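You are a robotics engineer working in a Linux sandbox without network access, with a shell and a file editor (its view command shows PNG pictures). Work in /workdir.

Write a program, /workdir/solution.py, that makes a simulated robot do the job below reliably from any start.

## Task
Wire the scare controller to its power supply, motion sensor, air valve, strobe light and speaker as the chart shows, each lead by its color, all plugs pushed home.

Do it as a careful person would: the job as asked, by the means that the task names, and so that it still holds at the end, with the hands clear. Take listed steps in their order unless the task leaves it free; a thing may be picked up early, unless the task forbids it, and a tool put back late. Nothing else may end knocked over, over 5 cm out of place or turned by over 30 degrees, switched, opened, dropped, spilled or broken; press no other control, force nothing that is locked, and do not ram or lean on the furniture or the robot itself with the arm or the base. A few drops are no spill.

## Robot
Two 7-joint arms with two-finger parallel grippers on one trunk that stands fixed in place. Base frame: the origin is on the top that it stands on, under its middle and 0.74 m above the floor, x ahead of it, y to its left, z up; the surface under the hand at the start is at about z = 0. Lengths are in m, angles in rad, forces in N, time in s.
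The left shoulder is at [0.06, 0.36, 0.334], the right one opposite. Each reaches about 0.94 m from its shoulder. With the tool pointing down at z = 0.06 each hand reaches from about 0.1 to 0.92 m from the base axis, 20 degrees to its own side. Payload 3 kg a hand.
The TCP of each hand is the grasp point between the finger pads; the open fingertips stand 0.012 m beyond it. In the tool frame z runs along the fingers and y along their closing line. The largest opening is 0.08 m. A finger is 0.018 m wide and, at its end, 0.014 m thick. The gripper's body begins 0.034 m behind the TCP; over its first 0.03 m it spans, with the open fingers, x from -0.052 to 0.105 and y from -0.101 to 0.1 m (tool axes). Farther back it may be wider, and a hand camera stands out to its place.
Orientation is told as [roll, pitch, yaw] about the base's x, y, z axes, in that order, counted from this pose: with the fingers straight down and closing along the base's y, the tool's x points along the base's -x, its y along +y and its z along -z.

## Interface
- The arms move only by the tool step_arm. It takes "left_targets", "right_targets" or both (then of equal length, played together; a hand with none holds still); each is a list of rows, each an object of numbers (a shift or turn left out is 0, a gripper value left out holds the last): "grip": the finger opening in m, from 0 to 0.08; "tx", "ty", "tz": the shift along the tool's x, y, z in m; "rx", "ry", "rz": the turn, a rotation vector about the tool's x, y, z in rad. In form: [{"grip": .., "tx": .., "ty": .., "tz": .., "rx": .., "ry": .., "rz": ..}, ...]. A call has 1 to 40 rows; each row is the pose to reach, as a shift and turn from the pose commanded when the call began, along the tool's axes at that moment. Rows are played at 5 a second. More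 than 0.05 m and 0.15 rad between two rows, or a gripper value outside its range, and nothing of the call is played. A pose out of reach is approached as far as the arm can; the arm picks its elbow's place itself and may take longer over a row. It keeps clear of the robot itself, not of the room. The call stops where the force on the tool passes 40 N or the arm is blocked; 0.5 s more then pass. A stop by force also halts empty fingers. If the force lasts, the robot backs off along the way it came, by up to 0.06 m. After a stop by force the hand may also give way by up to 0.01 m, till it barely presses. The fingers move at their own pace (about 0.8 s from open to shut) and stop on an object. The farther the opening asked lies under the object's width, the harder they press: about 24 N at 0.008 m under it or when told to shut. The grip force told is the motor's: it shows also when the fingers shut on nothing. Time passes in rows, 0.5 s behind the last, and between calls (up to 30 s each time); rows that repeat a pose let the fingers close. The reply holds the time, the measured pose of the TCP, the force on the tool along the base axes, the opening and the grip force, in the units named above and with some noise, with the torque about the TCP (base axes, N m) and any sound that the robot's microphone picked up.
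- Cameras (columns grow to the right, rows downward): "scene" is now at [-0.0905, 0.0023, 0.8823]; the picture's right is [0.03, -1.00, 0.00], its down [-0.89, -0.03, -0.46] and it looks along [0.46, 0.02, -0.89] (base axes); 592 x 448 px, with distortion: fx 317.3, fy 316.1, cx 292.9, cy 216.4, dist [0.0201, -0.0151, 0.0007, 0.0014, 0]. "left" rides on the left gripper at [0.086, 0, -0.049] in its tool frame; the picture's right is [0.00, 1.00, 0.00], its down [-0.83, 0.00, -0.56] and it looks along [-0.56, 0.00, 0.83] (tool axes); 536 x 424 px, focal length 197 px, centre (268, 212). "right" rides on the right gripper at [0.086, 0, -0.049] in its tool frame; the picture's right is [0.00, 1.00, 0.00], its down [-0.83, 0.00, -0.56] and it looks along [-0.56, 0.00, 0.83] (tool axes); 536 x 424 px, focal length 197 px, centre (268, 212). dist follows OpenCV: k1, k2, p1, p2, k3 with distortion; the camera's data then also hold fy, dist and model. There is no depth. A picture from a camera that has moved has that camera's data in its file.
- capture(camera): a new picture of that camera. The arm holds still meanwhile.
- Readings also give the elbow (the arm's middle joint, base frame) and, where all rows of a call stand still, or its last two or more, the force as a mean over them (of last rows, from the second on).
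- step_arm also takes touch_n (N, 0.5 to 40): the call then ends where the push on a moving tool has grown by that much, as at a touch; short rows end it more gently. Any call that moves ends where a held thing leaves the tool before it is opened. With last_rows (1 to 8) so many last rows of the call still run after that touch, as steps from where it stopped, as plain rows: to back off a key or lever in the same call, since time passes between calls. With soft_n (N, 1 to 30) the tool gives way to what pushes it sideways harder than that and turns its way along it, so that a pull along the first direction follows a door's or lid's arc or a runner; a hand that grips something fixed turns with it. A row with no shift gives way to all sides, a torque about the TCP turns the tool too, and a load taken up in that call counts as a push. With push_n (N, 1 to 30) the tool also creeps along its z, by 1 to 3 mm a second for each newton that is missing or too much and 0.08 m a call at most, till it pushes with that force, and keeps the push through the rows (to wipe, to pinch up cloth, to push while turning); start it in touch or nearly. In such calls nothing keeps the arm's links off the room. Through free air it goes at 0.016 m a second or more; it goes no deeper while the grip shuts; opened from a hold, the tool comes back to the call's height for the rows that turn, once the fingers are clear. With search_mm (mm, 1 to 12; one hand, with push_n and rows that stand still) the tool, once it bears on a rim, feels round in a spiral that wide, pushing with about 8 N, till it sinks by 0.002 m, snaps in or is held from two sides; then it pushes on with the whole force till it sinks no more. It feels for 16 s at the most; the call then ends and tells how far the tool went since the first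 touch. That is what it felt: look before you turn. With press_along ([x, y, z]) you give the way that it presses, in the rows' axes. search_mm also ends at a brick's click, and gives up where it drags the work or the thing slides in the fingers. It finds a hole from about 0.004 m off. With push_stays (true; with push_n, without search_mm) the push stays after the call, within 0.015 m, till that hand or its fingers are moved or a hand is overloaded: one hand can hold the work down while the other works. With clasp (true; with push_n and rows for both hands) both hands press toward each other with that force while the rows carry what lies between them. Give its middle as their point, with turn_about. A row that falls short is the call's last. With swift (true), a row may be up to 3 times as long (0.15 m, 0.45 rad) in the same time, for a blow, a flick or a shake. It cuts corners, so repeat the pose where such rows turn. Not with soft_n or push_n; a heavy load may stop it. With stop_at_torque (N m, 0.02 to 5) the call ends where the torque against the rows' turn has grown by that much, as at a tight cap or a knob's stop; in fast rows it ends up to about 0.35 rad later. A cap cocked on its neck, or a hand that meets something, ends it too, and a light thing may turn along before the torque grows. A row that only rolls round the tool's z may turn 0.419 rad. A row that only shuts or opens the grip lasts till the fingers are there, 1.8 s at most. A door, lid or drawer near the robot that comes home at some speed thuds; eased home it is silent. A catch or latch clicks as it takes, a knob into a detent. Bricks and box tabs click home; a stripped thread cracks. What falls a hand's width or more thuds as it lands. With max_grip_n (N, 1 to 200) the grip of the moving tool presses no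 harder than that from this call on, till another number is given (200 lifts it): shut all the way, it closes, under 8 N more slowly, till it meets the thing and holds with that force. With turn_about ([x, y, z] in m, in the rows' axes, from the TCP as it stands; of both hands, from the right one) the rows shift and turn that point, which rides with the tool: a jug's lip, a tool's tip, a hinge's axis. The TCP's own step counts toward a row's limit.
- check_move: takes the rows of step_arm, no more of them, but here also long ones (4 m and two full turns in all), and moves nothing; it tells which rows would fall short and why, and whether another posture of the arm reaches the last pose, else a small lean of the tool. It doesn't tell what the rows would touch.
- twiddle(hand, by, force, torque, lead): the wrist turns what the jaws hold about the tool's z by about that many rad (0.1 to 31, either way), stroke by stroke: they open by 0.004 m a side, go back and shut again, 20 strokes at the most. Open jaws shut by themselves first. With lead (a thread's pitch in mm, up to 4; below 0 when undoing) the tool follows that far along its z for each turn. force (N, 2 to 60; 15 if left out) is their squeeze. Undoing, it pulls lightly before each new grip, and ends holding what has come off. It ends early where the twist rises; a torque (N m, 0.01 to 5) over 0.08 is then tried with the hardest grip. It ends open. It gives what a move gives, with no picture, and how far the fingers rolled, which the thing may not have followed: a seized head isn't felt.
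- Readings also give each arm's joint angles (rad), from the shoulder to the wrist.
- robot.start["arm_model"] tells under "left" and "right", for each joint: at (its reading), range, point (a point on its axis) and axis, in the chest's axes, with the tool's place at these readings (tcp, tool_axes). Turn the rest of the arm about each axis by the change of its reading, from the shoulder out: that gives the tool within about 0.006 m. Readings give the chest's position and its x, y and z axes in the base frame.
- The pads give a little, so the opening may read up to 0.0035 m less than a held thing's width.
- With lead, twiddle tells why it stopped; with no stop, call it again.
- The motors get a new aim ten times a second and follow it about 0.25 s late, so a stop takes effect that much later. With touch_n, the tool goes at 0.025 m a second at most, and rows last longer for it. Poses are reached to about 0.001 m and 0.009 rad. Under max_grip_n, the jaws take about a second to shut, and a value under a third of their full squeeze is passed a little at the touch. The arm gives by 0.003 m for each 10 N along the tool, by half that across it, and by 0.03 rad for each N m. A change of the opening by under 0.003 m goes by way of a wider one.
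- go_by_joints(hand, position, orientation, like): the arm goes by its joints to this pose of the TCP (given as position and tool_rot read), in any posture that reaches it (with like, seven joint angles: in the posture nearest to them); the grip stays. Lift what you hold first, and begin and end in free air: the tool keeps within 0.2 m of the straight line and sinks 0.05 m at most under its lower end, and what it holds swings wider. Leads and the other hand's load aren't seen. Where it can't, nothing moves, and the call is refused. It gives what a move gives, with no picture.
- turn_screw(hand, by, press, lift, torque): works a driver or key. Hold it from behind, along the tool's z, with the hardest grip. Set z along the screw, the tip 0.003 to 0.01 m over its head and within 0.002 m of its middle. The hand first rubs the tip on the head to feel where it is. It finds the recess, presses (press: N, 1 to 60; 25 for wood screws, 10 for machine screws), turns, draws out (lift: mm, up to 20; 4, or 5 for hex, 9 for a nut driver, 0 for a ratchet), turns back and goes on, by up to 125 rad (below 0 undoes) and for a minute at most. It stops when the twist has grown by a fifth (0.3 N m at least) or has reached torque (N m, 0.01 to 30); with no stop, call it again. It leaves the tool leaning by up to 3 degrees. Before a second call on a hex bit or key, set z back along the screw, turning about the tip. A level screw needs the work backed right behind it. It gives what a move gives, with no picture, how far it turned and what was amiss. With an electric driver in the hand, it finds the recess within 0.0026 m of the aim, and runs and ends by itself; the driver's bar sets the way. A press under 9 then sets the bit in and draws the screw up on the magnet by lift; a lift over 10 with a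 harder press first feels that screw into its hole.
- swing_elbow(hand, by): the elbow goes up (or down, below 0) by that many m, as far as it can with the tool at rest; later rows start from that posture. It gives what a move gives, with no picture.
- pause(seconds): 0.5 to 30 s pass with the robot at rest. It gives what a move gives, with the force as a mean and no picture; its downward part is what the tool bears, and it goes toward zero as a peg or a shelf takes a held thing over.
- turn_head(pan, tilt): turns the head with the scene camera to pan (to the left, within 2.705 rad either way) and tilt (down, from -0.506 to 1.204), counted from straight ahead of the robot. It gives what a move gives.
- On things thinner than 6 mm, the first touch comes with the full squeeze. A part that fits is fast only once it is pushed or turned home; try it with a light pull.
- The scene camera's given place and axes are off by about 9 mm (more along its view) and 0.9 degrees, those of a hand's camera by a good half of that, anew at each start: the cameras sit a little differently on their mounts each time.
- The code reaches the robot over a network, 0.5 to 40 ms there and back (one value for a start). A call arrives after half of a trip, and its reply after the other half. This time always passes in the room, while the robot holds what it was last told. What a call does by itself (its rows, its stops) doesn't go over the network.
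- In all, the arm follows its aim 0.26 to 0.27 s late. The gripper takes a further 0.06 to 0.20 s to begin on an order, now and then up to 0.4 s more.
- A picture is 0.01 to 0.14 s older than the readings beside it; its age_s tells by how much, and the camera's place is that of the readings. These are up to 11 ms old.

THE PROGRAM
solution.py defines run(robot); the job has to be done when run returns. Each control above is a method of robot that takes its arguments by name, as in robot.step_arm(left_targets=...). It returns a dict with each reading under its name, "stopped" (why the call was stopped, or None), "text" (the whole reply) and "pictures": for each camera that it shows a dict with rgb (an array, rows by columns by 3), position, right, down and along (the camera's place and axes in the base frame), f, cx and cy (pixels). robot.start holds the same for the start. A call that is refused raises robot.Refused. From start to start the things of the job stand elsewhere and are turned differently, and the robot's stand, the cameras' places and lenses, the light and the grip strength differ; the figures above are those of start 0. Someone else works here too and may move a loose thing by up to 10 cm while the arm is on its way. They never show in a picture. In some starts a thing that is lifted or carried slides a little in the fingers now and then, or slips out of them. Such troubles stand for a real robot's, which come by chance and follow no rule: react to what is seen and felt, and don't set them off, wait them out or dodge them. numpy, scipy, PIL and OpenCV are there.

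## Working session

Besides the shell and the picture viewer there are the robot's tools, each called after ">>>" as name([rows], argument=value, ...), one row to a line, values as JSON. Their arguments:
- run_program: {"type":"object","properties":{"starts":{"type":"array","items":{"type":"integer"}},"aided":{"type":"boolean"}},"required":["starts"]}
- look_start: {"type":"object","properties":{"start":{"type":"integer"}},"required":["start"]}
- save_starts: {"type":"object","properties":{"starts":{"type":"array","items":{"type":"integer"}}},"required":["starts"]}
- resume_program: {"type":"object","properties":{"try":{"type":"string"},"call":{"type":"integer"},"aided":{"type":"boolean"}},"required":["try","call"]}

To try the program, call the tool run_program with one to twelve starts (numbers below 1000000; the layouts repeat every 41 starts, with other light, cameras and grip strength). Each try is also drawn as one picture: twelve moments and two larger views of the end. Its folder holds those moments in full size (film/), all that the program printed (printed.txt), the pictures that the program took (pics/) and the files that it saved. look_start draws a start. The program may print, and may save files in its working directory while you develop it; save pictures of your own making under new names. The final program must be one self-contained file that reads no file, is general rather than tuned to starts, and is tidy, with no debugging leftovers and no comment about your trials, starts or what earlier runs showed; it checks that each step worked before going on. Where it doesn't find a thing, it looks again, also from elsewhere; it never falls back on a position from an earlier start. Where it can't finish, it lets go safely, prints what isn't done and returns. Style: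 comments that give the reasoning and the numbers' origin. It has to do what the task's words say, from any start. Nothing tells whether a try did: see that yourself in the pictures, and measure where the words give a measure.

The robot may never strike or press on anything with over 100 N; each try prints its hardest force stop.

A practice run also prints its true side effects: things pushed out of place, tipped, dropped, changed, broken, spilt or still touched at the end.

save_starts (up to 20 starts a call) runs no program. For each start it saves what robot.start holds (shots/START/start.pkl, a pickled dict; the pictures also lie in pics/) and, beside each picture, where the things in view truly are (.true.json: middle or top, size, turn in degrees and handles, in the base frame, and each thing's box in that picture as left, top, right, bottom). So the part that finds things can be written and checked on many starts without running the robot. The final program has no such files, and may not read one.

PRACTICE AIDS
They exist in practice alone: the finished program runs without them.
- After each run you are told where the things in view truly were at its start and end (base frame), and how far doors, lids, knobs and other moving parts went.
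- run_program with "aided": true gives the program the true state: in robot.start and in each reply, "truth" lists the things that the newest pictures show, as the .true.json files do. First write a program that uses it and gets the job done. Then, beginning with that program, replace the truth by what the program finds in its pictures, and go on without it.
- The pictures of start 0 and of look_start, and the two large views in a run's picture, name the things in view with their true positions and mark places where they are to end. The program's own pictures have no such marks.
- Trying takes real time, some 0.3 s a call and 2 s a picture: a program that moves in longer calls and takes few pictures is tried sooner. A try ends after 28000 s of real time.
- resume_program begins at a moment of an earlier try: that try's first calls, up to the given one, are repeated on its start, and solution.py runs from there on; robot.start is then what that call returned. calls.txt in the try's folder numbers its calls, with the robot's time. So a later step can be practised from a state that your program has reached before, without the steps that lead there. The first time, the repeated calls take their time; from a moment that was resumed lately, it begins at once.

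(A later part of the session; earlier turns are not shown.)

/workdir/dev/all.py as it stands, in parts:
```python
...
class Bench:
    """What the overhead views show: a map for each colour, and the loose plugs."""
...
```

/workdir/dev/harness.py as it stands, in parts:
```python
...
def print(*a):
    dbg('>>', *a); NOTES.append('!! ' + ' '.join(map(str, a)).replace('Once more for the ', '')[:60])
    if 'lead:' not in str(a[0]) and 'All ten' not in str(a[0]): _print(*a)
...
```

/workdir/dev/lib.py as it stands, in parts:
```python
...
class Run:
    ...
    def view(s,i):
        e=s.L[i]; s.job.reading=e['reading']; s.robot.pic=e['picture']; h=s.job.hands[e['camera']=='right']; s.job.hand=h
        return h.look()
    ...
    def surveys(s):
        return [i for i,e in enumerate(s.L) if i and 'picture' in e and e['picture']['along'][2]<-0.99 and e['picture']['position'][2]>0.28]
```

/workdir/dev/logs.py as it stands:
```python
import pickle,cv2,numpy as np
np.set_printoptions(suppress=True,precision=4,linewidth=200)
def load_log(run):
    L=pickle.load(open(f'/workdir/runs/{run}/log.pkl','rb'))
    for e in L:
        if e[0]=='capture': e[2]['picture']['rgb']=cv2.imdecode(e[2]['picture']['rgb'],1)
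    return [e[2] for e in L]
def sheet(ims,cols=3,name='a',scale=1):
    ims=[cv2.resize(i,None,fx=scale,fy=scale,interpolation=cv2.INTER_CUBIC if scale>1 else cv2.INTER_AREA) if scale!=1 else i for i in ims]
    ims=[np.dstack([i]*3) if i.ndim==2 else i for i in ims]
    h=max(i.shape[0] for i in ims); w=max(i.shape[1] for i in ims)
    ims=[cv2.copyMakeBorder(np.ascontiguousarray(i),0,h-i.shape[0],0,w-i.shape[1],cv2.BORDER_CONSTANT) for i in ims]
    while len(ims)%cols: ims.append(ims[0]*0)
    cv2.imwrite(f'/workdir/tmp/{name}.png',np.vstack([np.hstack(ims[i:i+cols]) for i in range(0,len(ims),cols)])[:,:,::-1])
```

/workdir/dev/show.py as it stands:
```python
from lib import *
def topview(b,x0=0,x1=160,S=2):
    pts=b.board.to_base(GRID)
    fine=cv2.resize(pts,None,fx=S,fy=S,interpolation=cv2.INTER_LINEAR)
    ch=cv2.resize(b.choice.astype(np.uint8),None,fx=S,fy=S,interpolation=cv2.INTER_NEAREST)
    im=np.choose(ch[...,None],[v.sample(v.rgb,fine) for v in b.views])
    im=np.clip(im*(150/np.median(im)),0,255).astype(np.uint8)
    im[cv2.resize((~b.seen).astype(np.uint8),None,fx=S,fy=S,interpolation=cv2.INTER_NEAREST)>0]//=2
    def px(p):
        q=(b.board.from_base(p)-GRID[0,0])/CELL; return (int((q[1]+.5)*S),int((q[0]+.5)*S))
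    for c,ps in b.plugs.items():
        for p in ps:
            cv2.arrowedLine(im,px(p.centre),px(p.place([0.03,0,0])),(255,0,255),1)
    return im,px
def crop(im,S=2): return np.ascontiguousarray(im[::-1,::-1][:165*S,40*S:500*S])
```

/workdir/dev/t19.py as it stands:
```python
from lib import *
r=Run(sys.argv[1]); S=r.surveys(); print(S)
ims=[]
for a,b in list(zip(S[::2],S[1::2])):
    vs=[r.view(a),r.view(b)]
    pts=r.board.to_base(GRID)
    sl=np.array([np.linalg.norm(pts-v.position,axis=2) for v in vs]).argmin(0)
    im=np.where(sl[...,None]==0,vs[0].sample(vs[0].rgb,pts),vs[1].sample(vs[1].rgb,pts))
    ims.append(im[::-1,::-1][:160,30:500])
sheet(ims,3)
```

>>> run_program(starts=[0,3,5,20,24,57], aided=true)

```text
start 0: the program ran to its end; ended at 1711 s after 775 calls; force stops 0; side effects: none; picture: runs/017_start0/film.png
truly, at the start (base frame, m): yellow lead middle [0.351, 0.044, 0.003]; yellow plug middle [0.368, 0.283, 0.007], turned 176.0 degrees; yellow plug middle [0.334, -0.195, 0.007], turned -3.0 degrees; black lead middle [0.275, -0.066, 0.004]; black plug middle [0.232, 0.166, 0.007], turned -173.0 degrees; black plug middle [0.342, -0.293, 0.007], turned 15.0 degrees; green lead middle [0.225, 0.061, 0.003]; green plug middle [0.262, 0.333, 0.007], turned -8.0 degrees; green plug middle [0.186, -0.211, 0.007], turned 172.0 degrees; blue lead middle [0.393, -0.106, 0.003]; blue plug middle [0.419, 0.128, 0.007], turned -15.0 degrees; blue plug middle [0.402, -0.343, 0.007], turned 6.0 degrees; red lead middle [0.284, -0.103, 0.003]; red plug middle [0.284, 0.133, 0.007], turned 2.0 degrees; red plug middle [0.285, -0.339, 0.007], turned 0.0 degrees; wiring chart middle [0.675, -0.006, 0.133], turned -89.0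 degrees
truly, at the end (base frame, m): yellow lead middle [0.367, 0.056, 0.02]; yellow plug middle [0.287, 0.154, 0.008], turned -6.0 degrees; yellow plug middle [0.438, 0.133, 0.042], turned 99.0 degrees; black lead middle [0.287, 0.065, 0.016]; black plug middle [0.134, 0.195, 0.008], turned -150.0 degrees; black plug middle [0.436, 0.089, 0.042], turned -87.0 degrees; green lead middle [0.357, -0.107, 0.028]; green plug middle [0.213, 0.062, 0.01], turned -88.0 degrees; green plug middle [0.438, -0.325, 0.042], turned 147.0 degrees; blue lead middle [0.37, -0.065, 0.023]; blue plug middle [0.435, 0.002, 0.044], turned -5.0 degrees; blue plug middle [0.435, -0.217, 0.042], turned -106.0 degrees; red lead middle [0.372, -0.006, 0.024]; red plug middle [0.436, -0.043, 0.042], turned 18.0 degrees; red plug middle [0.435, -0.124, 0.042], turned -127.0 degrees
Not done: the black plug for socket 1 from the left is not plugged in.
Not done: the yellow plug for socket 2 from the left is not plugged in.
Not done: the yellow plug for socket 3 from the left has not been pressed home.
Not done: the black plug for socket 4 from the left has not been pressed home.
Not done: the green plug for socket 5 from the left is not plugged in.
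Not done: the blue plug for socket 6 from the left has not been pressed home.
Not done: the red plug for socket 7 from the left has not been pressed home.
Not done: the red plug for socket 8 from the left has not been pressed home.
Not done: the blue plug for socket 9 from the left has not been pressed home.
Not done: the green plug for socket 10 from the left has not been pressed home.
; red 6 across r in; black 0 cable l move; !! black lead: the arm can't make that move; green 9 across l move; blue 5 along r move; !! blue lead: the arm can't make that move; yellow 1 across r move; red 7 across l move; yellow 1 across l move; black 3 across l move; black 0 across r move; red 7 across l move; black 0 across r move; green 4 along r move; green 4 across r move; red 7 across l move; blue 8 across l in; yellow 2 along l move; red 7 across l in; blue 5 along l move; !! blue lead: it snagged on something; black 3 across l move; green 9 across l move; yellow 2 across l move; green 9 across l in; green 4 across r move; black 3 across l move; black 0 across r move; black 3 along l move; blue 5 cable l move; yellow 2 across l in; yellow 1 across r in; !! yellow lead: it snagged on something; black 3 across l in; blue 5 across r in; !! Not done: the black plug for socket 1 from the left is not p; !! Not done: the yellow plug for socket 2 from the left is not ; !! Not done: the yellow plug for socket 3 from the left has not; !! Not done: the black plug for socket 4 from the left has not ; !! Not done: the green plug for socket 5 from the left is not p; !! Not done: the blue plug for socket 6 from the left has not b; !! Not done: the red plug for socket 7 from the left has not be; !! Not done: the red plug for socket 8 from the left has not be; !! Not done: the blue plug for socket 9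 from the left has not b; !! Not done: the green plug for socket 10 from the left has not
calls 775 checks 33 real s 1890 clock 1710.9 elbow -0.4348

start 3: the program ran to its end; ended at 1707 s after 788 calls; force stops 0; side effects: none; picture: runs/017_start3/film.png
truly, at the start (base frame, m): yellow lead middle [0.383, 0.044, 0.004]; yellow plug middle [0.332, 0.278, 0.007], turned 11.0 degrees; yellow plug middle [0.43, -0.19, 0.007], turned -176.0 degrees; black lead middle [0.248, 0.013, 0.003]; black plug middle [0.288, 0.247, 0.008], turned -136.0 degrees; black plug middle [0.209, -0.221, 0.007], turned -9.0 degrees; green lead middle [0.276, 0.046, 0.004]; green plug middle [0.268, 0.32, 0.007], turned -178.0 degrees; green plug middle [0.289, -0.227, 0.007], turned 1.0 degrees; blue lead middle [0.388, -0.094, 0.003]; blue plug middle [0.421, 0.141, 0.007], turned 175.0 degrees; blue plug middle [0.355, -0.328, 0.007], turned -9.0 degrees; red lead middle [0.27, -0.079, 0.003]; red plug middle [0.293, 0.155, 0.007], turned -178.0 degrees; red plug middle [0.251, -0.314, 0.007], turned -5.0 degrees; wiring chart middle [0.678, 0.016, 0.133], turned -92.0 degrees
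truly, at the end (base frame, m): yellow lead middle [0.354, 0.105, 0.022]; yellow plug middle [0.438, 0.215, 0.042], turned -78.0 degrees; yellow plug middle [0.438, 0.133, 0.042], turned 88.0 degrees; black lead middle [0.353, 0.148, 0.021]; black plug middle [0.433, 0.314, 0.042], turned 93.0 degrees; black plug middle [0.435, 0.088, 0.042], turned 112.0 degrees; green lead middle [0.276, 0.051, 0.018]; green plug middle [0.438, 0.045, 0.042], turned 80.0 degrees; green plug middle [0.199, 0.083, 0.009], turned -55.0 degrees; blue lead middle [0.356, -0.063, 0.022]; blue plug middle [0.436, 0.001, 0.042], turned -93.0 degrees; blue plug middle [0.434, -0.218, 0.042], turned 145.0 degrees; red lead middle [0.332, -0.045, 0.016]; red plug middle [0.436, -0.043, 0.042], turned 76.0 degrees; red plug middle [0.436, -0.125, 0.042], turned 90.0 degrees
Not done: the black plug for socket 1 from the left has not been pressed home.
Not done: the yellow plug for socket 2 from the left has not been pressed home.
Not done: the yellow plug for socket 3 from the left has not been pressed home.
Not done: the black plug for socket 4 from the left has not been pressed home.
Not done: the green plug for socket 5 from the left has not been pressed home.
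Not done: the blue plug for socket 6 from the left has not been pressed home.
Not done: the red plug for socket 7 from the left has not been pressed home.
Not done: the red plug for socket 8 from the left has not been pressed home.
Not done: the blue plug for socket 9 from the left has not been pressed home.
Not done: the green plug for socket 10 from the left is not plugged in.
n; green 9 across l move; doubt [0]; blue 8 across l in; blue 5 across r in; yellow 2 across r in; !! yellow lead: it snagged on something; green 9 across l in; !! green lead: it snagged on something; yellow 2 cable r move; !! yellow lead: it snagged on something; red 7 across l move; yellow 2 across r in; red 7 across l in; green 9 cable l move; green 9 along l move; green 9 across l in; !! green lead: it snagged on something; green 9 cable l move; green 9 across l in; !! green lead: it snagged on something; green 9 cable l move; green 9 across l in; !! green lead: it snagged on something; green 9 cable r move; green 9 across r in; !! green lead: it snagged on something; green 9 cable r move; green 9 across l in; !! green lead: the arm can't make that move; green 9 along r move; green 9 across r in; !! green lead: it snagged on something; !! Not done: the black plug for socket 1 from the left has not ; !! Not done: the yellow plug for socket 2 from the left has not; !! Not done: the yellow plug for socket 3 from the left has not; !! Not done: the black plug for socket 4 from the left has not ; !! Not done: the green plug for socket 5 from the left has not ; !! Not done: the blue plug for socket 6 from the left has not b; !! Not done: the red plug for socket 7 from the left has not be; !! Not done: the red plug for socket 8 from the left has not be; !! Not done: the blue plug for socket 9 from the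 left has not b; !! Not done: the green plug for socket 10 from the left is not 
calls 788 checks 32 real s 2043 clock 1707.3 elbow -0.3656

start 5: the program ran to its end; ended at 132 s after 84 calls; force stops 0; side effects: none; picture: runs/017_start5/film.png
truly, at the start (base frame, m): yellow lead middle [0.431, 0.147, 0.003]; yellow plug middle [0.431, 0.387, 0.007], turned 0.0 degrees; yellow plug middle [0.431, -0.093, 0.007], turned 179.0 degrees; black lead middle [0.196, -0.094, 0.003]; black plug middle [0.154, 0.14, 0.007], turned 10.0 degrees; black plug middle [0.236, -0.328, 0.007], turned -170.0 degrees; green lead middle [0.304, 0.052, 0.003]; green plug middle [0.33, 0.326, 0.007], turned -6.0 degrees; green plug middle [0.275, -0.221, 0.007], turned 174.0 degrees; blue lead middle [0.378, -0.15, 0.003]; blue plug middle [0.396, 0.087, 0.007], turned 175.0 degrees; blue plug middle [0.353, -0.386, 0.007], turned -9.0 degrees; red lead middle [0.415, -0.001, 0.003]; red plug middle [0.409, 0.237, 0.007], turned 0.0 degrees; red plug middle [0.419, -0.238, 0.007], turned 0.0 degrees; wiring chart middle [0.685, 0.033, 0.133], turned -91.0 degrees
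truly, at the end (base frame, m): yellow lead middle [0.372, 0.123, 0.007]; yellow plug middle [0.432, 0.334, 0.007], turned -180.0 degrees; yellow plug middle [0.193, -0.007, 0.007], turned -70.0 degrees; black lead middle [0.193, -0.094, 0.003]; black plug middle [0.154, 0.14, 0.007], turned 10.0 degrees; green lead middle [0.304, 0.052, 0.003]; blue lead middle [0.375, -0.181, 0.003]; blue plug middle [0.376, 0.055, 0.007], turned 174.0 degrees; blue plug middle [0.35, -0.416, 0.007], turned -12.0 degrees; red lead middle [0.33, -0.126, 0.004]; red plug middle [0.385, 0.102, 0.007], turned 3.0 degrees; red plug middle [0.292, -0.355, 0.007], turned -170.0 degrees
Looking again: a pose is out of reach
Looking again: a pose is out of reach
Looking again: a pose is out of reach
Looking again: a pose is out of reach
Looking again: a pose is out of reach
Looking again: a pose is out of reach
Looking again: a pose is out of reach
The arm could not be parked: a pose is out of reach
Not done: the black plug for socket 1 from the left is not plugged in.
Not done: the yellow plug for socket 2 from the left is not plugged in.
Not done: the yellow plug for socket 3 from the left is not plugged in.
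Not done: the black plug for socket 4 from the left is not plugged in.
Not done: the green plug for socket 5 from the left is not plugged in.
Not done: the blue plug for socket 6 from the left is not plugged in.
Not done: the red plug for socket 7 from the left is not plugged in.
Not done: the red plug for socket 8 from the left is not plugged in.
Not done: the blue plug for socket 9 from the left is not plugged in.
Not done: the green plug for socket 10 from the left is not plugged in.
yellow 2 along r move; red 7 along l move; !! Looking again: a pose is out of reach; !! Looking again: a pose is out of reach; !! Looking again: a pose is out of reach; !! Looking again: a pose is out of reach; !! Looking again: a pose is out of reach; !! Looking again: a pose is out of reach; !! Looking again: a pose is out of reach; !! The arm could not be parked: a pose is out of reach; !! Not done: the black plug for socket 1 from the left is not p; !! Not done: the yellow plug for socket 2 from the left is not ; !! Not done: the yellow plug for socket 3 from the left is not ; !! Not done: the black plug for socket 4 from the left is not p; !! Not done: the green plug for socket 5 from the left is not p; !! Not done: the blue plug for socket 6 from the left is not pl; !! Not done: the red plug for socket 7 from the left is not plu; !! Not done: the red plug for socket 8 from the left is not plu; !! Not done: the blue plug for socket 9 from the left is not pl; !! Not done: the green plug for socket 10 from the left is not 
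calls 84 checks 2 real s 109 clock 132.0 elbow -0.3897

start 20: the program ran to its end; ended at 1730 s after 840 calls; force stops 0; side effects: none; picture: runs/017_start20/film.png
truly, at the start (base frame, m): yellow lead middle [0.376, 0.043, 0.003]; yellow plug middle [0.379, 0.283, 0.007], turned 179.0 degrees; yellow plug middle [0.37, -0.197, 0.007], turned 0.0 degrees; black lead middle [0.323, -0.158, 0.004]; black plug middle [0.287, 0.076, 0.007], turned -108.0 degrees; black plug middle [0.345, -0.395, 0.007], turned -172.0 degrees; green lead middle [0.306, 0.132, 0.003]; green plug middle [0.343, 0.404, 0.007], turned -8.0 degrees; green plug middle [0.267, -0.141, 0.007], turned 172.0 degrees; blue lead middle [0.398, -0.073, 0.003]; blue plug middle [0.4, 0.165, 0.007], turned -179.0 degrees; blue plug middle [0.389, -0.311, 0.007], turned 4.0 degrees; red lead middle [0.298, -0.07, 0.003]; red plug middle [0.325, 0.165, 0.007], turned -5.0 degrees; red plug middle [0.278, -0.306, 0.007], turned -6.0 degrees; wiring chart middle [0.68, 0.139, 0.133], turned -90.0 degrees
truly, at the end (base frame, m): yellow lead middle [0.367, 0.166, 0.031]; yellow plug middle [0.438, 0.265, 0.042], turned -91.0 degrees; yellow plug middle [0.438, 0.183, 0.042], turned 83.0 degrees; black lead middle [0.379, 0.196, 0.033]; black plug middle [0.436, 0.365, 0.042], turned 91.0 degrees; black plug middle [0.436, 0.139, 0.042], turned 99.0 degrees; green lead middle [0.338, -0.077, 0.023]; green plug middle [0.438, 0.095, 0.042], turned -66.0 degrees; green plug middle [0.438, -0.275, 0.042], turned 81.0 degrees; blue lead middle [0.341, -0.023, 0.026]; blue plug middle [0.435, 0.052, 0.041], turned 44.0 degrees; blue plug middle [0.436, -0.168, 0.042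], turned -95.0 degrees; red lead middle [0.408, 0.015, 0.031]; red plug middle [0.436, 0.007, 0.042], turned -86.0 degrees; red plug middle [0.436, -0.075, 0.042], turned 90.0 degrees
blue 8 along l move; yellow 1 along r move; yellow 2 along l move; blue 5 along r move; !! blue lead: a pose is out of reach; blue 5 across r in; green 9 along l move; blue 8 across l in; !! blue lead: another lead hangs over the plug; black 3 across l in; green 4 across r move; red 6 along r move; green 9 across l move; green 4 across r move; green 9 along l move; green 4 across r in; green 9 across l in; black 0 across r in; red 7 across l in; yellow 1 across r move; no top view; yellow 2 cable l move; yellow 2 across l in; yellow 1 across r move; yellow 1 across r move; red 6 across r in; missed [ 5. -1. -2.]; missed [ 5. -1. -2.]; missed [ 5. -1. -3.]; !! red lead: the plug did not go in; red 6 across r in; doubt [4, 6]; absent 6; yellow 1 across r in; red 6 along r move; !! red lead: it snagged on something; doubt [5]; blue 8 across l in; red 6 reversed l move; red 6 across r in; !! All ten plugs sit where the chart shows them, and each was p
calls 840 checks 29 real s 2102 clock 1730.1 elbow -0.3977

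start 24: the program ran to its end; ended at 136 s after 92 calls; force stops 0; side effects: none; picture: runs/017_start24/film.png
truly, at the start (base frame, m): yellow lead middle [0.394, 0.082, 0.003]; yellow plug middle [0.426, 0.32, 0.007], turned 172.0 degrees; yellow plug middle [0.362, -0.156, 0.007], turned -7.0 degrees; black lead middle [0.197, 0.01, 0.003]; black plug middle [0.227, 0.246, 0.007], turned -7.0 degrees; black plug middle [0.165, -0.225, 0.007], turned 172.0 degrees; green lead middle [0.289, 0.078, 0.003]; green plug middle [0.332, 0.349, 0.007], turned -7.0 degrees; green plug middle [0.244, -0.194, 0.007], turned 170.0 degrees; blue lead middle [0.42, -0.092, 0.003]; blue plug middle [0.424, 0.146, 0.007], turned -2.0 degrees; blue plug middle [0.424, -0.33, 0.007], turned 2.0 degrees; red lead middle [0.285, -0.07, 0.003]; red plug middle [0.338, 0.161, 0.007], turned -20.0 degrees; red plug middle [0.249, -0.305, 0.007], turned -7.0 degrees; wiring chart middle [0.673, 0.016, 0.133], turned -91.0 degrees
truly, at the end (base frame, m): yellow lead middle [0.26, 0.052, 0.006]; yellow plug middle [0.402, 0.241, 0.007], turned -30.0 degrees; yellow plug middle [0.141, -0.148, 0.007], turned 170.0 degrees; black lead middle [0.197, 0.01, 0.003]; black plug middle [0.227, 0.246, 0.007], turned -6.0 degrees; black plug middle [0.165, -0.225, 0.007], turned 172.0 degrees; green lead middle [0.289, 0.078, 0.003]; green plug middle [0.332, 0.349, 0.007], turned -7.0 degrees; green plug middle [0.244, -0.194, 0.007], turned 170.0 degrees; blue lead middle [0.354, -0.126, 0.003]; blue plug middle [0.422, 0.101, 0.007], turned 166.0 degrees; blue plug middle [0.305, -0.356, 0.007], turned 8.0 degrees; red lead middle [0.285, -0.07, 0.003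]; red plug middle [0.338, 0.161, 0.007], turned -19.0 degrees; red plug middle [0.249, -0.305, 0.007], turned -7.0 degrees
Looking again: a pose is out of reach
Looking again: a pose is out of reach
Looking again: a pose is out of reach
Looking again: a pose is out of reach
Looking again: a pose is out of reach
Looking again: a pose is out of reach
Looking again: a pose is out of reach
The arm could not be parked: a pose is out of reach
Not done: the black plug for socket 1 from the left is not plugged in.
Not done: the yellow plug for socket 2 from the left is not plugged in.
Not done: the yellow plug for socket 3 from the left is not plugged in.
Not done: the black plug for socket 4 from the left is not plugged in.
Not done: the green plug for socket 5 from the left is not plugged in.
Not done: the blue plug for socket 6 from the left is not plugged in.
Not done: the red plug for socket 7 from the left is not plugged in.
Not done: the red plug for socket 8 from the left is not plugged in.
Not done: the blue plug for socket 9 from the left is not plugged in.
Not done: the green plug for socket 10 from the left is not plugged in.
yellow 2 along l move; blue 8 along l move; !! Looking again: a pose is out of reach; !! Looking again: a pose is out of reach; !! Looking again: a pose is out of reach; !! Looking again: a pose is out of reach; !! Looking again: a pose is out of reach; !! Looking again: a pose is out of reach; !! Looking again: a pose is out of reach; !! The arm could not be parked: a pose is out of reach; !! Not done: the black plug for socket 1 from the left is not p; !! Not done: the yellow plug for socket 2 from the left is not ; !! Not done: the yellow plug for socket 3 from the left is not ; !! Not done: the black plug for socket 4 from the left is not p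; !! Not done: the green plug for socket 5 from the left is not p; !! Not done: the blue plug for socket 6 from the left is not pl; !! Not done: the red plug for socket 7 from the left is not plu; !! Not done: the red plug for socket 8 from the left is not plu; !! Not done: the blue plug for socket 9 from the left is not pl; !! Not done: the green plug for socket 10 from the left is not 
calls 92 checks 2 real s 104 clock 135.8 elbow -0.3624

start 57: the program ran to its end; ended at 1397 s after 675 calls; force stops 0; side effects: none; picture: runs/017_start57/film.png
truly, at the start (base frame, m): yellow lead middle [0.37, -0.059, 0.003]; yellow plug middle [0.331, 0.177, 0.007], turned -170.0 degrees; yellow plug middle [0.422, -0.292, 0.007], turned 10.0 degrees; black lead middle [0.298, -0.273, 0.003]; black plug middle [0.26, -0.039, 0.007], turned -165.0 degrees; black plug middle [0.318, -0.509, 0.007], turned -176.0 degrees; green lead middle [0.289, -0.005, 0.003]; green plug middle [0.241, 0.265, 0.007], turned 10.0 degrees; green plug middle [0.334, -0.277, 0.007], turned -171.0 degrees; blue lead middle [0.372, -0.169, 0.004]; blue plug middle [0.372, 0.067, 0.007], turned 3.0 degrees; blue plug middle [0.376, -0.406, 0.007], turned -180.0 degrees; red lead middle [0.244, -0.138, 0.003]; red plug middle [0.232, 0.099, 0.007], turned 3.0 degrees; red plug middle [0.254, -0.376, 0.007], turned 3.0 degrees; wiring chart middle [0.673, -0.093, 0.133], turned -88.0 degrees
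truly, at the end (base frame, m): yellow lead middle [0.368, 0.006, 0.019]; yellow plug middle [0.438, 0.115, 0.042], turned -53.0 degrees; yellow plug middle [0.438, 0.033, 0.042], turned -92.0 degrees; black lead middle [0.365, 0.045, 0.03]; black plug middle [0.436, 0.215, 0.042], turned -88.0 degrees; black plug middle [0.436, -0.011, 0.042], turned 93.0 degrees; green lead middle [0.376, -0.217, 0.034]; green plug middle [0.438, -0.055, 0.042], turned -90.0 degrees; green plug middle [0.438, -0.425, 0.042], turned -91.0 degrees; blue lead middle [0.33, -0.187, 0.015]; blue plug middle [0.436, -0.099, 0.042], turned 73.0 degrees; blue plug middle [0.436, -0.318, 0.042], turned -100.0 degrees; red lead middle [0.347, -0.146, 0.019]; red plug middle [0.436, -0.143, 0.042], turned 64.0 degrees; red plug middle [0.436, -0.225, 0.042], turned 89.0 degrees
green 9 across l move; blue 5 along l move; yellow 1 across r in; yellow 2 along l move; red 6 across r in; blue 5 across r in; green 9 across l move; green 4 cable r move; blue 8 along l move; blue 8 across l in; black 0 reversed l move; yellow 2 across l in; black 0 across l move; red 7 along l move; red 7 across l in; black 0 reversed l move; green 9 across l move; green 4 across r in; missed [-6. -2. -5.]; !! green lead: the plug has tipped too far in the fingers; green 4 across r in; green 9 across r in; !! green lead: the arm can't make that move; black 0 across l move; black 3 across l in; black 0 across r in; green 9 across r in; !! All ten plugs sit where the chart shows them, and each was p
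calls 675 checks 24 real s 1425 clock 1396.7 elbow -0.5778
```

```bash
cd /workdir/runs; tail -42 017_start5/log.txt | head -14 | cut -c1-420; echo; grep -B6 -m1 "Looking again" 017_start24/log.txt | cut -c1-420; cd ../dev; python3 t19.py 017_start3 >/dev/null
```

```text
    #62 l t=102.5 [0.4121, -0.2388, 0.0212] [0.0, -0.403, 0.012] F [0.5, -0.1, 2.1] w 0.0399 {'touch_n': 3.0}   
    #63 l t=103.4 [0.4115, -0.2386, 0.0211] [0.002, -0.4, 0.01] F [-1.2, 0.5, 3.2] w 0.0292    
    #64 l t=113.4 [0.2846, -0.3576, 0.076] [-0.002, -0.396, 0.3] F [0.6, 0.1, 0.1] w 0.0291 {'touch_n': 4.0}   
    #65 l t=114.9 [0.2859, -0.3565, 0.0339] [-0.001, -0.403, 0.302] F [0.6, -0.2, 0.2] w 0.0291    
    #66 l t=117.1 [0.2845, -0.356, 0.0227] [0.002, -0.396, 0.299] F [0.7, 0.2, -1.3] w 0.0291 {'touch_n': 4.0}   
    #67 l t=118.6 [0.2844, -0.3561, 0.0228] [0.002, -0.396, 0.299] F [-0.1, -0.8, -0.3] w 0.0399    
    #68 l t=119.7 [0.2852, -0.3566, 0.0841] [0.0, -0.396, 0.299] F [0.5, -0.8, -0.4] w 0.0399   left hand out of reach, approached as far as the arm can: row 3 (row 3: the arm would meet the other arm; short by 0.028 m and 0.0 rad) 
    #69 l t=120.5 [0.2849, -0.3566, 0.0837] [0.002, -0.396, 0.299] F [-0.2, 1.2, 0.4] w 0.0399   left hand out of reach, approached as far as the arm can: row 1 (row 1: the arm would meet the other arm; short by 0.035 m and 0.0 rad) 
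>> Looking again: a pose is out of reach
    #70 l t=121.3 [0.2851, -0.3567, 0.0861] [0.0, -0.396, 0.299] F [0.1, -0.1, -0.7] w 0.0399   left hand out of reach, approached as far as the arm can: row 1 (row 1: the arm would meet the other arm; short by 0.018 m and 0.0 rad) 
    #71 l t=122.0 [0.2851, -0.3567, 0.0859] [0.002, -0.396, 0.299] F [0.1, 0.8, 0.7] w 0.0399   left hand out of reach, approached as far as the arm can: row 1 (row 1: the arm would meet the other arm; short by 0.034 m and 0.0 rad) 
>> Looking again: a pose is out of reach
    #72 l t=122.8 [0.2851, -0.3567, 0.0859] [0.002, -0.396, 0.299] F [-0.5, -0.4, 0.2] w 0.0399   left hand out of reach, approached as far as the arm can: row 1 (row 1: the arm would meet the other arm; short by 0.02 m and 0.0 rad) 
    #73 l t=123.6 [0.2851, -0.3567, 0.0859] [0.002, -0.396, 0.299] F [0.3, 0.7, -0.5] w 0.0399   left hand out of reach, approached as far as the arm can: row 1 (row 1: the arm would meet the other arm; short by 0.034 m and 0.0 rad) 

    #72 l t=116.4 [0.2998, -0.3536, 0.0746] [0.0, -0.401, 0.021] F [-0.4, 0.6, -0.1] w 0.029 {'touch_n': 4.0}   
    #73 l t=117.5 [0.2993, -0.3558, 0.0346] [0.0, -0.4, 0.014] F [0.0, 0.3, -0.3] w 0.029    
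    #74 l t=119.6 [0.2996, -0.3566, 0.0223] [0.0, -0.4, 0.014] F [-0.6, -0.5, -0.7] w 0.029 {'touch_n': 4.0}   
    #75 l t=121.1 [0.2996, -0.3566, 0.0223] [0.0, -0.4, 0.014] F [-0.2, -0.3, -0.5] w 0.0397    
    #76 l t=124.0 [0.3004, -0.3566, 0.1733] [-0.001, -0.401, 0.012] F [0.6, -0.6, 0.4] w 0.0397   left hand out of reach, approached as far as the arm can: row 5 (row 5: the arm would meet the other arm; short by 0.01 m and 0.0 rad) 
    #77 l t=124.7 [0.3006, -0.3566, 0.1733] [0.0, -0.403, 0.012] F [-0.7, 0.2, 0.7] w 0.0397   left hand out of reach, approached as far as the arm can: row 1 (row 1: the arm would meet the other arm; short by 0.024 m and 0.0 rad) 
>> Looking again: a pose is out of reach
```

View /workdir/tmp/a.png

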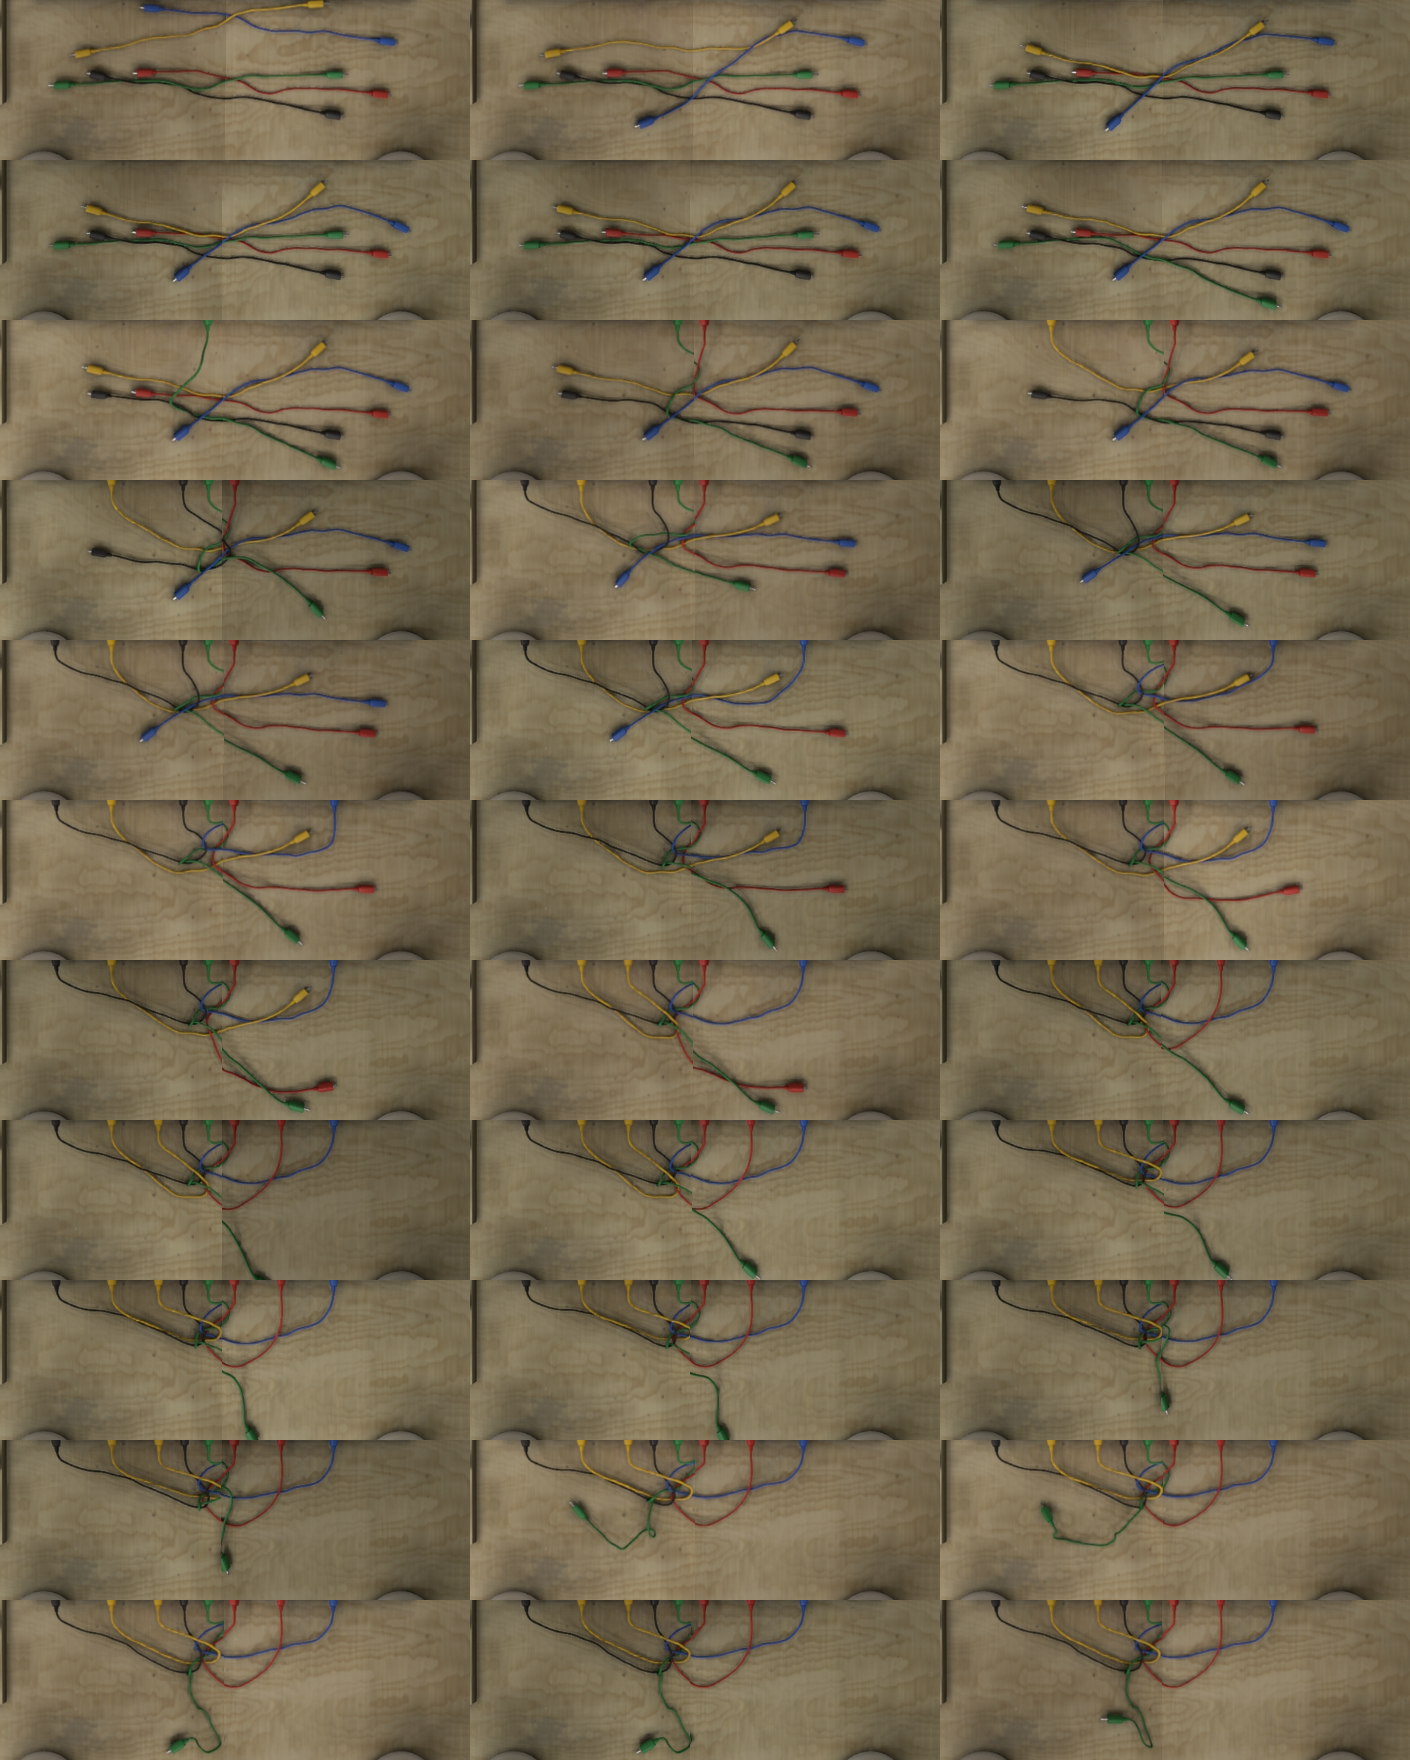

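```bash
cd /workdir/dev; cat > t30.py <<'E'
from show import *
ims=[]
for r in sys.argv[1:]:
    R=Run(r); S=R.surveys(); b=Bench([R.view(S[0]),R.view(S[1])],R.board)
    im,px=topview(b,S=4); ims.append(np.ascontiguousarray(im[::-1,::-1][:135*4,60*4:430*4]))
sheet(ims,1)
E
python3 t30.py 017_start0 017_start20 017_start24; grep -h "go_by\| J \[" ../runs/017_start5/log.txt | head -3 | cut -c1-200; python3 - <<'E'
from lib import *
R=Run('017_start5'); r=R.L[-1]['reading']
for k in ('left_position','left_elbow','left_joint angles','right_position','right_elbow','right_joint angles'): print(k,r[k])
print(R.L[0]['arm_model']['right'])
E
```

```text
    #1 l t=1.6 [0.5001, 0.3305, 0.5502] [0.0, -0.005, -0.003] F [0.3, -0.2, -0.4] w 0.0801    J [0.068, -0.342, -0.002, 1.874, 0.0, 1.604, 0.063]
    #2 r t=3.3 [0.4999, -0.3301, 0.5501] [0.002, -0.001, 0.0] F [-0.3, 0.4, -0.1] w 0.0799    J [0.072, -0.34, -0.003, 1.873, 0.0, 1.607, 0.068]
    #3 l t=5.1 [0.42, 0.0595, 0.3002] [0.002, 0.0, -0.002] F [0.3, -0.5, -0.2] w 0.0801    J [0.667, -0.197, 0.03, 2.379, 0.005, 0.96, 0.691]
left_position [0.4129, -0.2368, 0.0545]
left_elbow [0.1947, 0.1131, 0.504]
left_joint angles [1.066, 0.778, 0.009, 1.702, -0.698, 0.581, 1.669]
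right_position [0.4995, -0.3299, 0.5497]
right_elbow [0.0328, -0.3595, 0.6626]
right_joint angles [0.07, -0.34, 0.0, 1.873, -0.002, 1.609, 0.066]
{'at': [0.21729, -0.02548, 0.07714, 2.23804, 0.00244, 0.92886, 0.29304], 'range': [[-2.86234, 2.86234], [-1.72788, 1.72788], [-2.86234, 2.86234], [0.10472, 3.03687], [-2.86234, 2.86234], [-0.57596, 3.12414], [-3.64774, 2.07694]], 'point': [[0.06, -0.36, 0.0], [0.06, -0.36, 0.0], [0.0522, -0.3617, 0.3159], [0.1311, -0.3378, 0.318], [0.4728, -0.2345, 0.1542], [0.4728, -0.2345, 0.1542], [0.557, -0.2091, 0.0472]], 'axis': [[0.0, 0.0, 1.0], [-0.2156, 0.9765, 0.0], [-0.0248, -0.0055, 0.9997], [-0.2902, 0.957, -0.002], [0.7668, 0.2313, -0.5987], [-0.2888, 0.9574, -0.0001], [0.0, 0.0, -1.0]], 'slides': [False, False, False, False, False, False, False], 'tcp': [0.557, -0.2091, -0.0528], 'tool_axes': [[-1.0, 0.0, 0.0], [0.0, 1.0, 0.0], [0.0, 0.0, -1.0]]}
```

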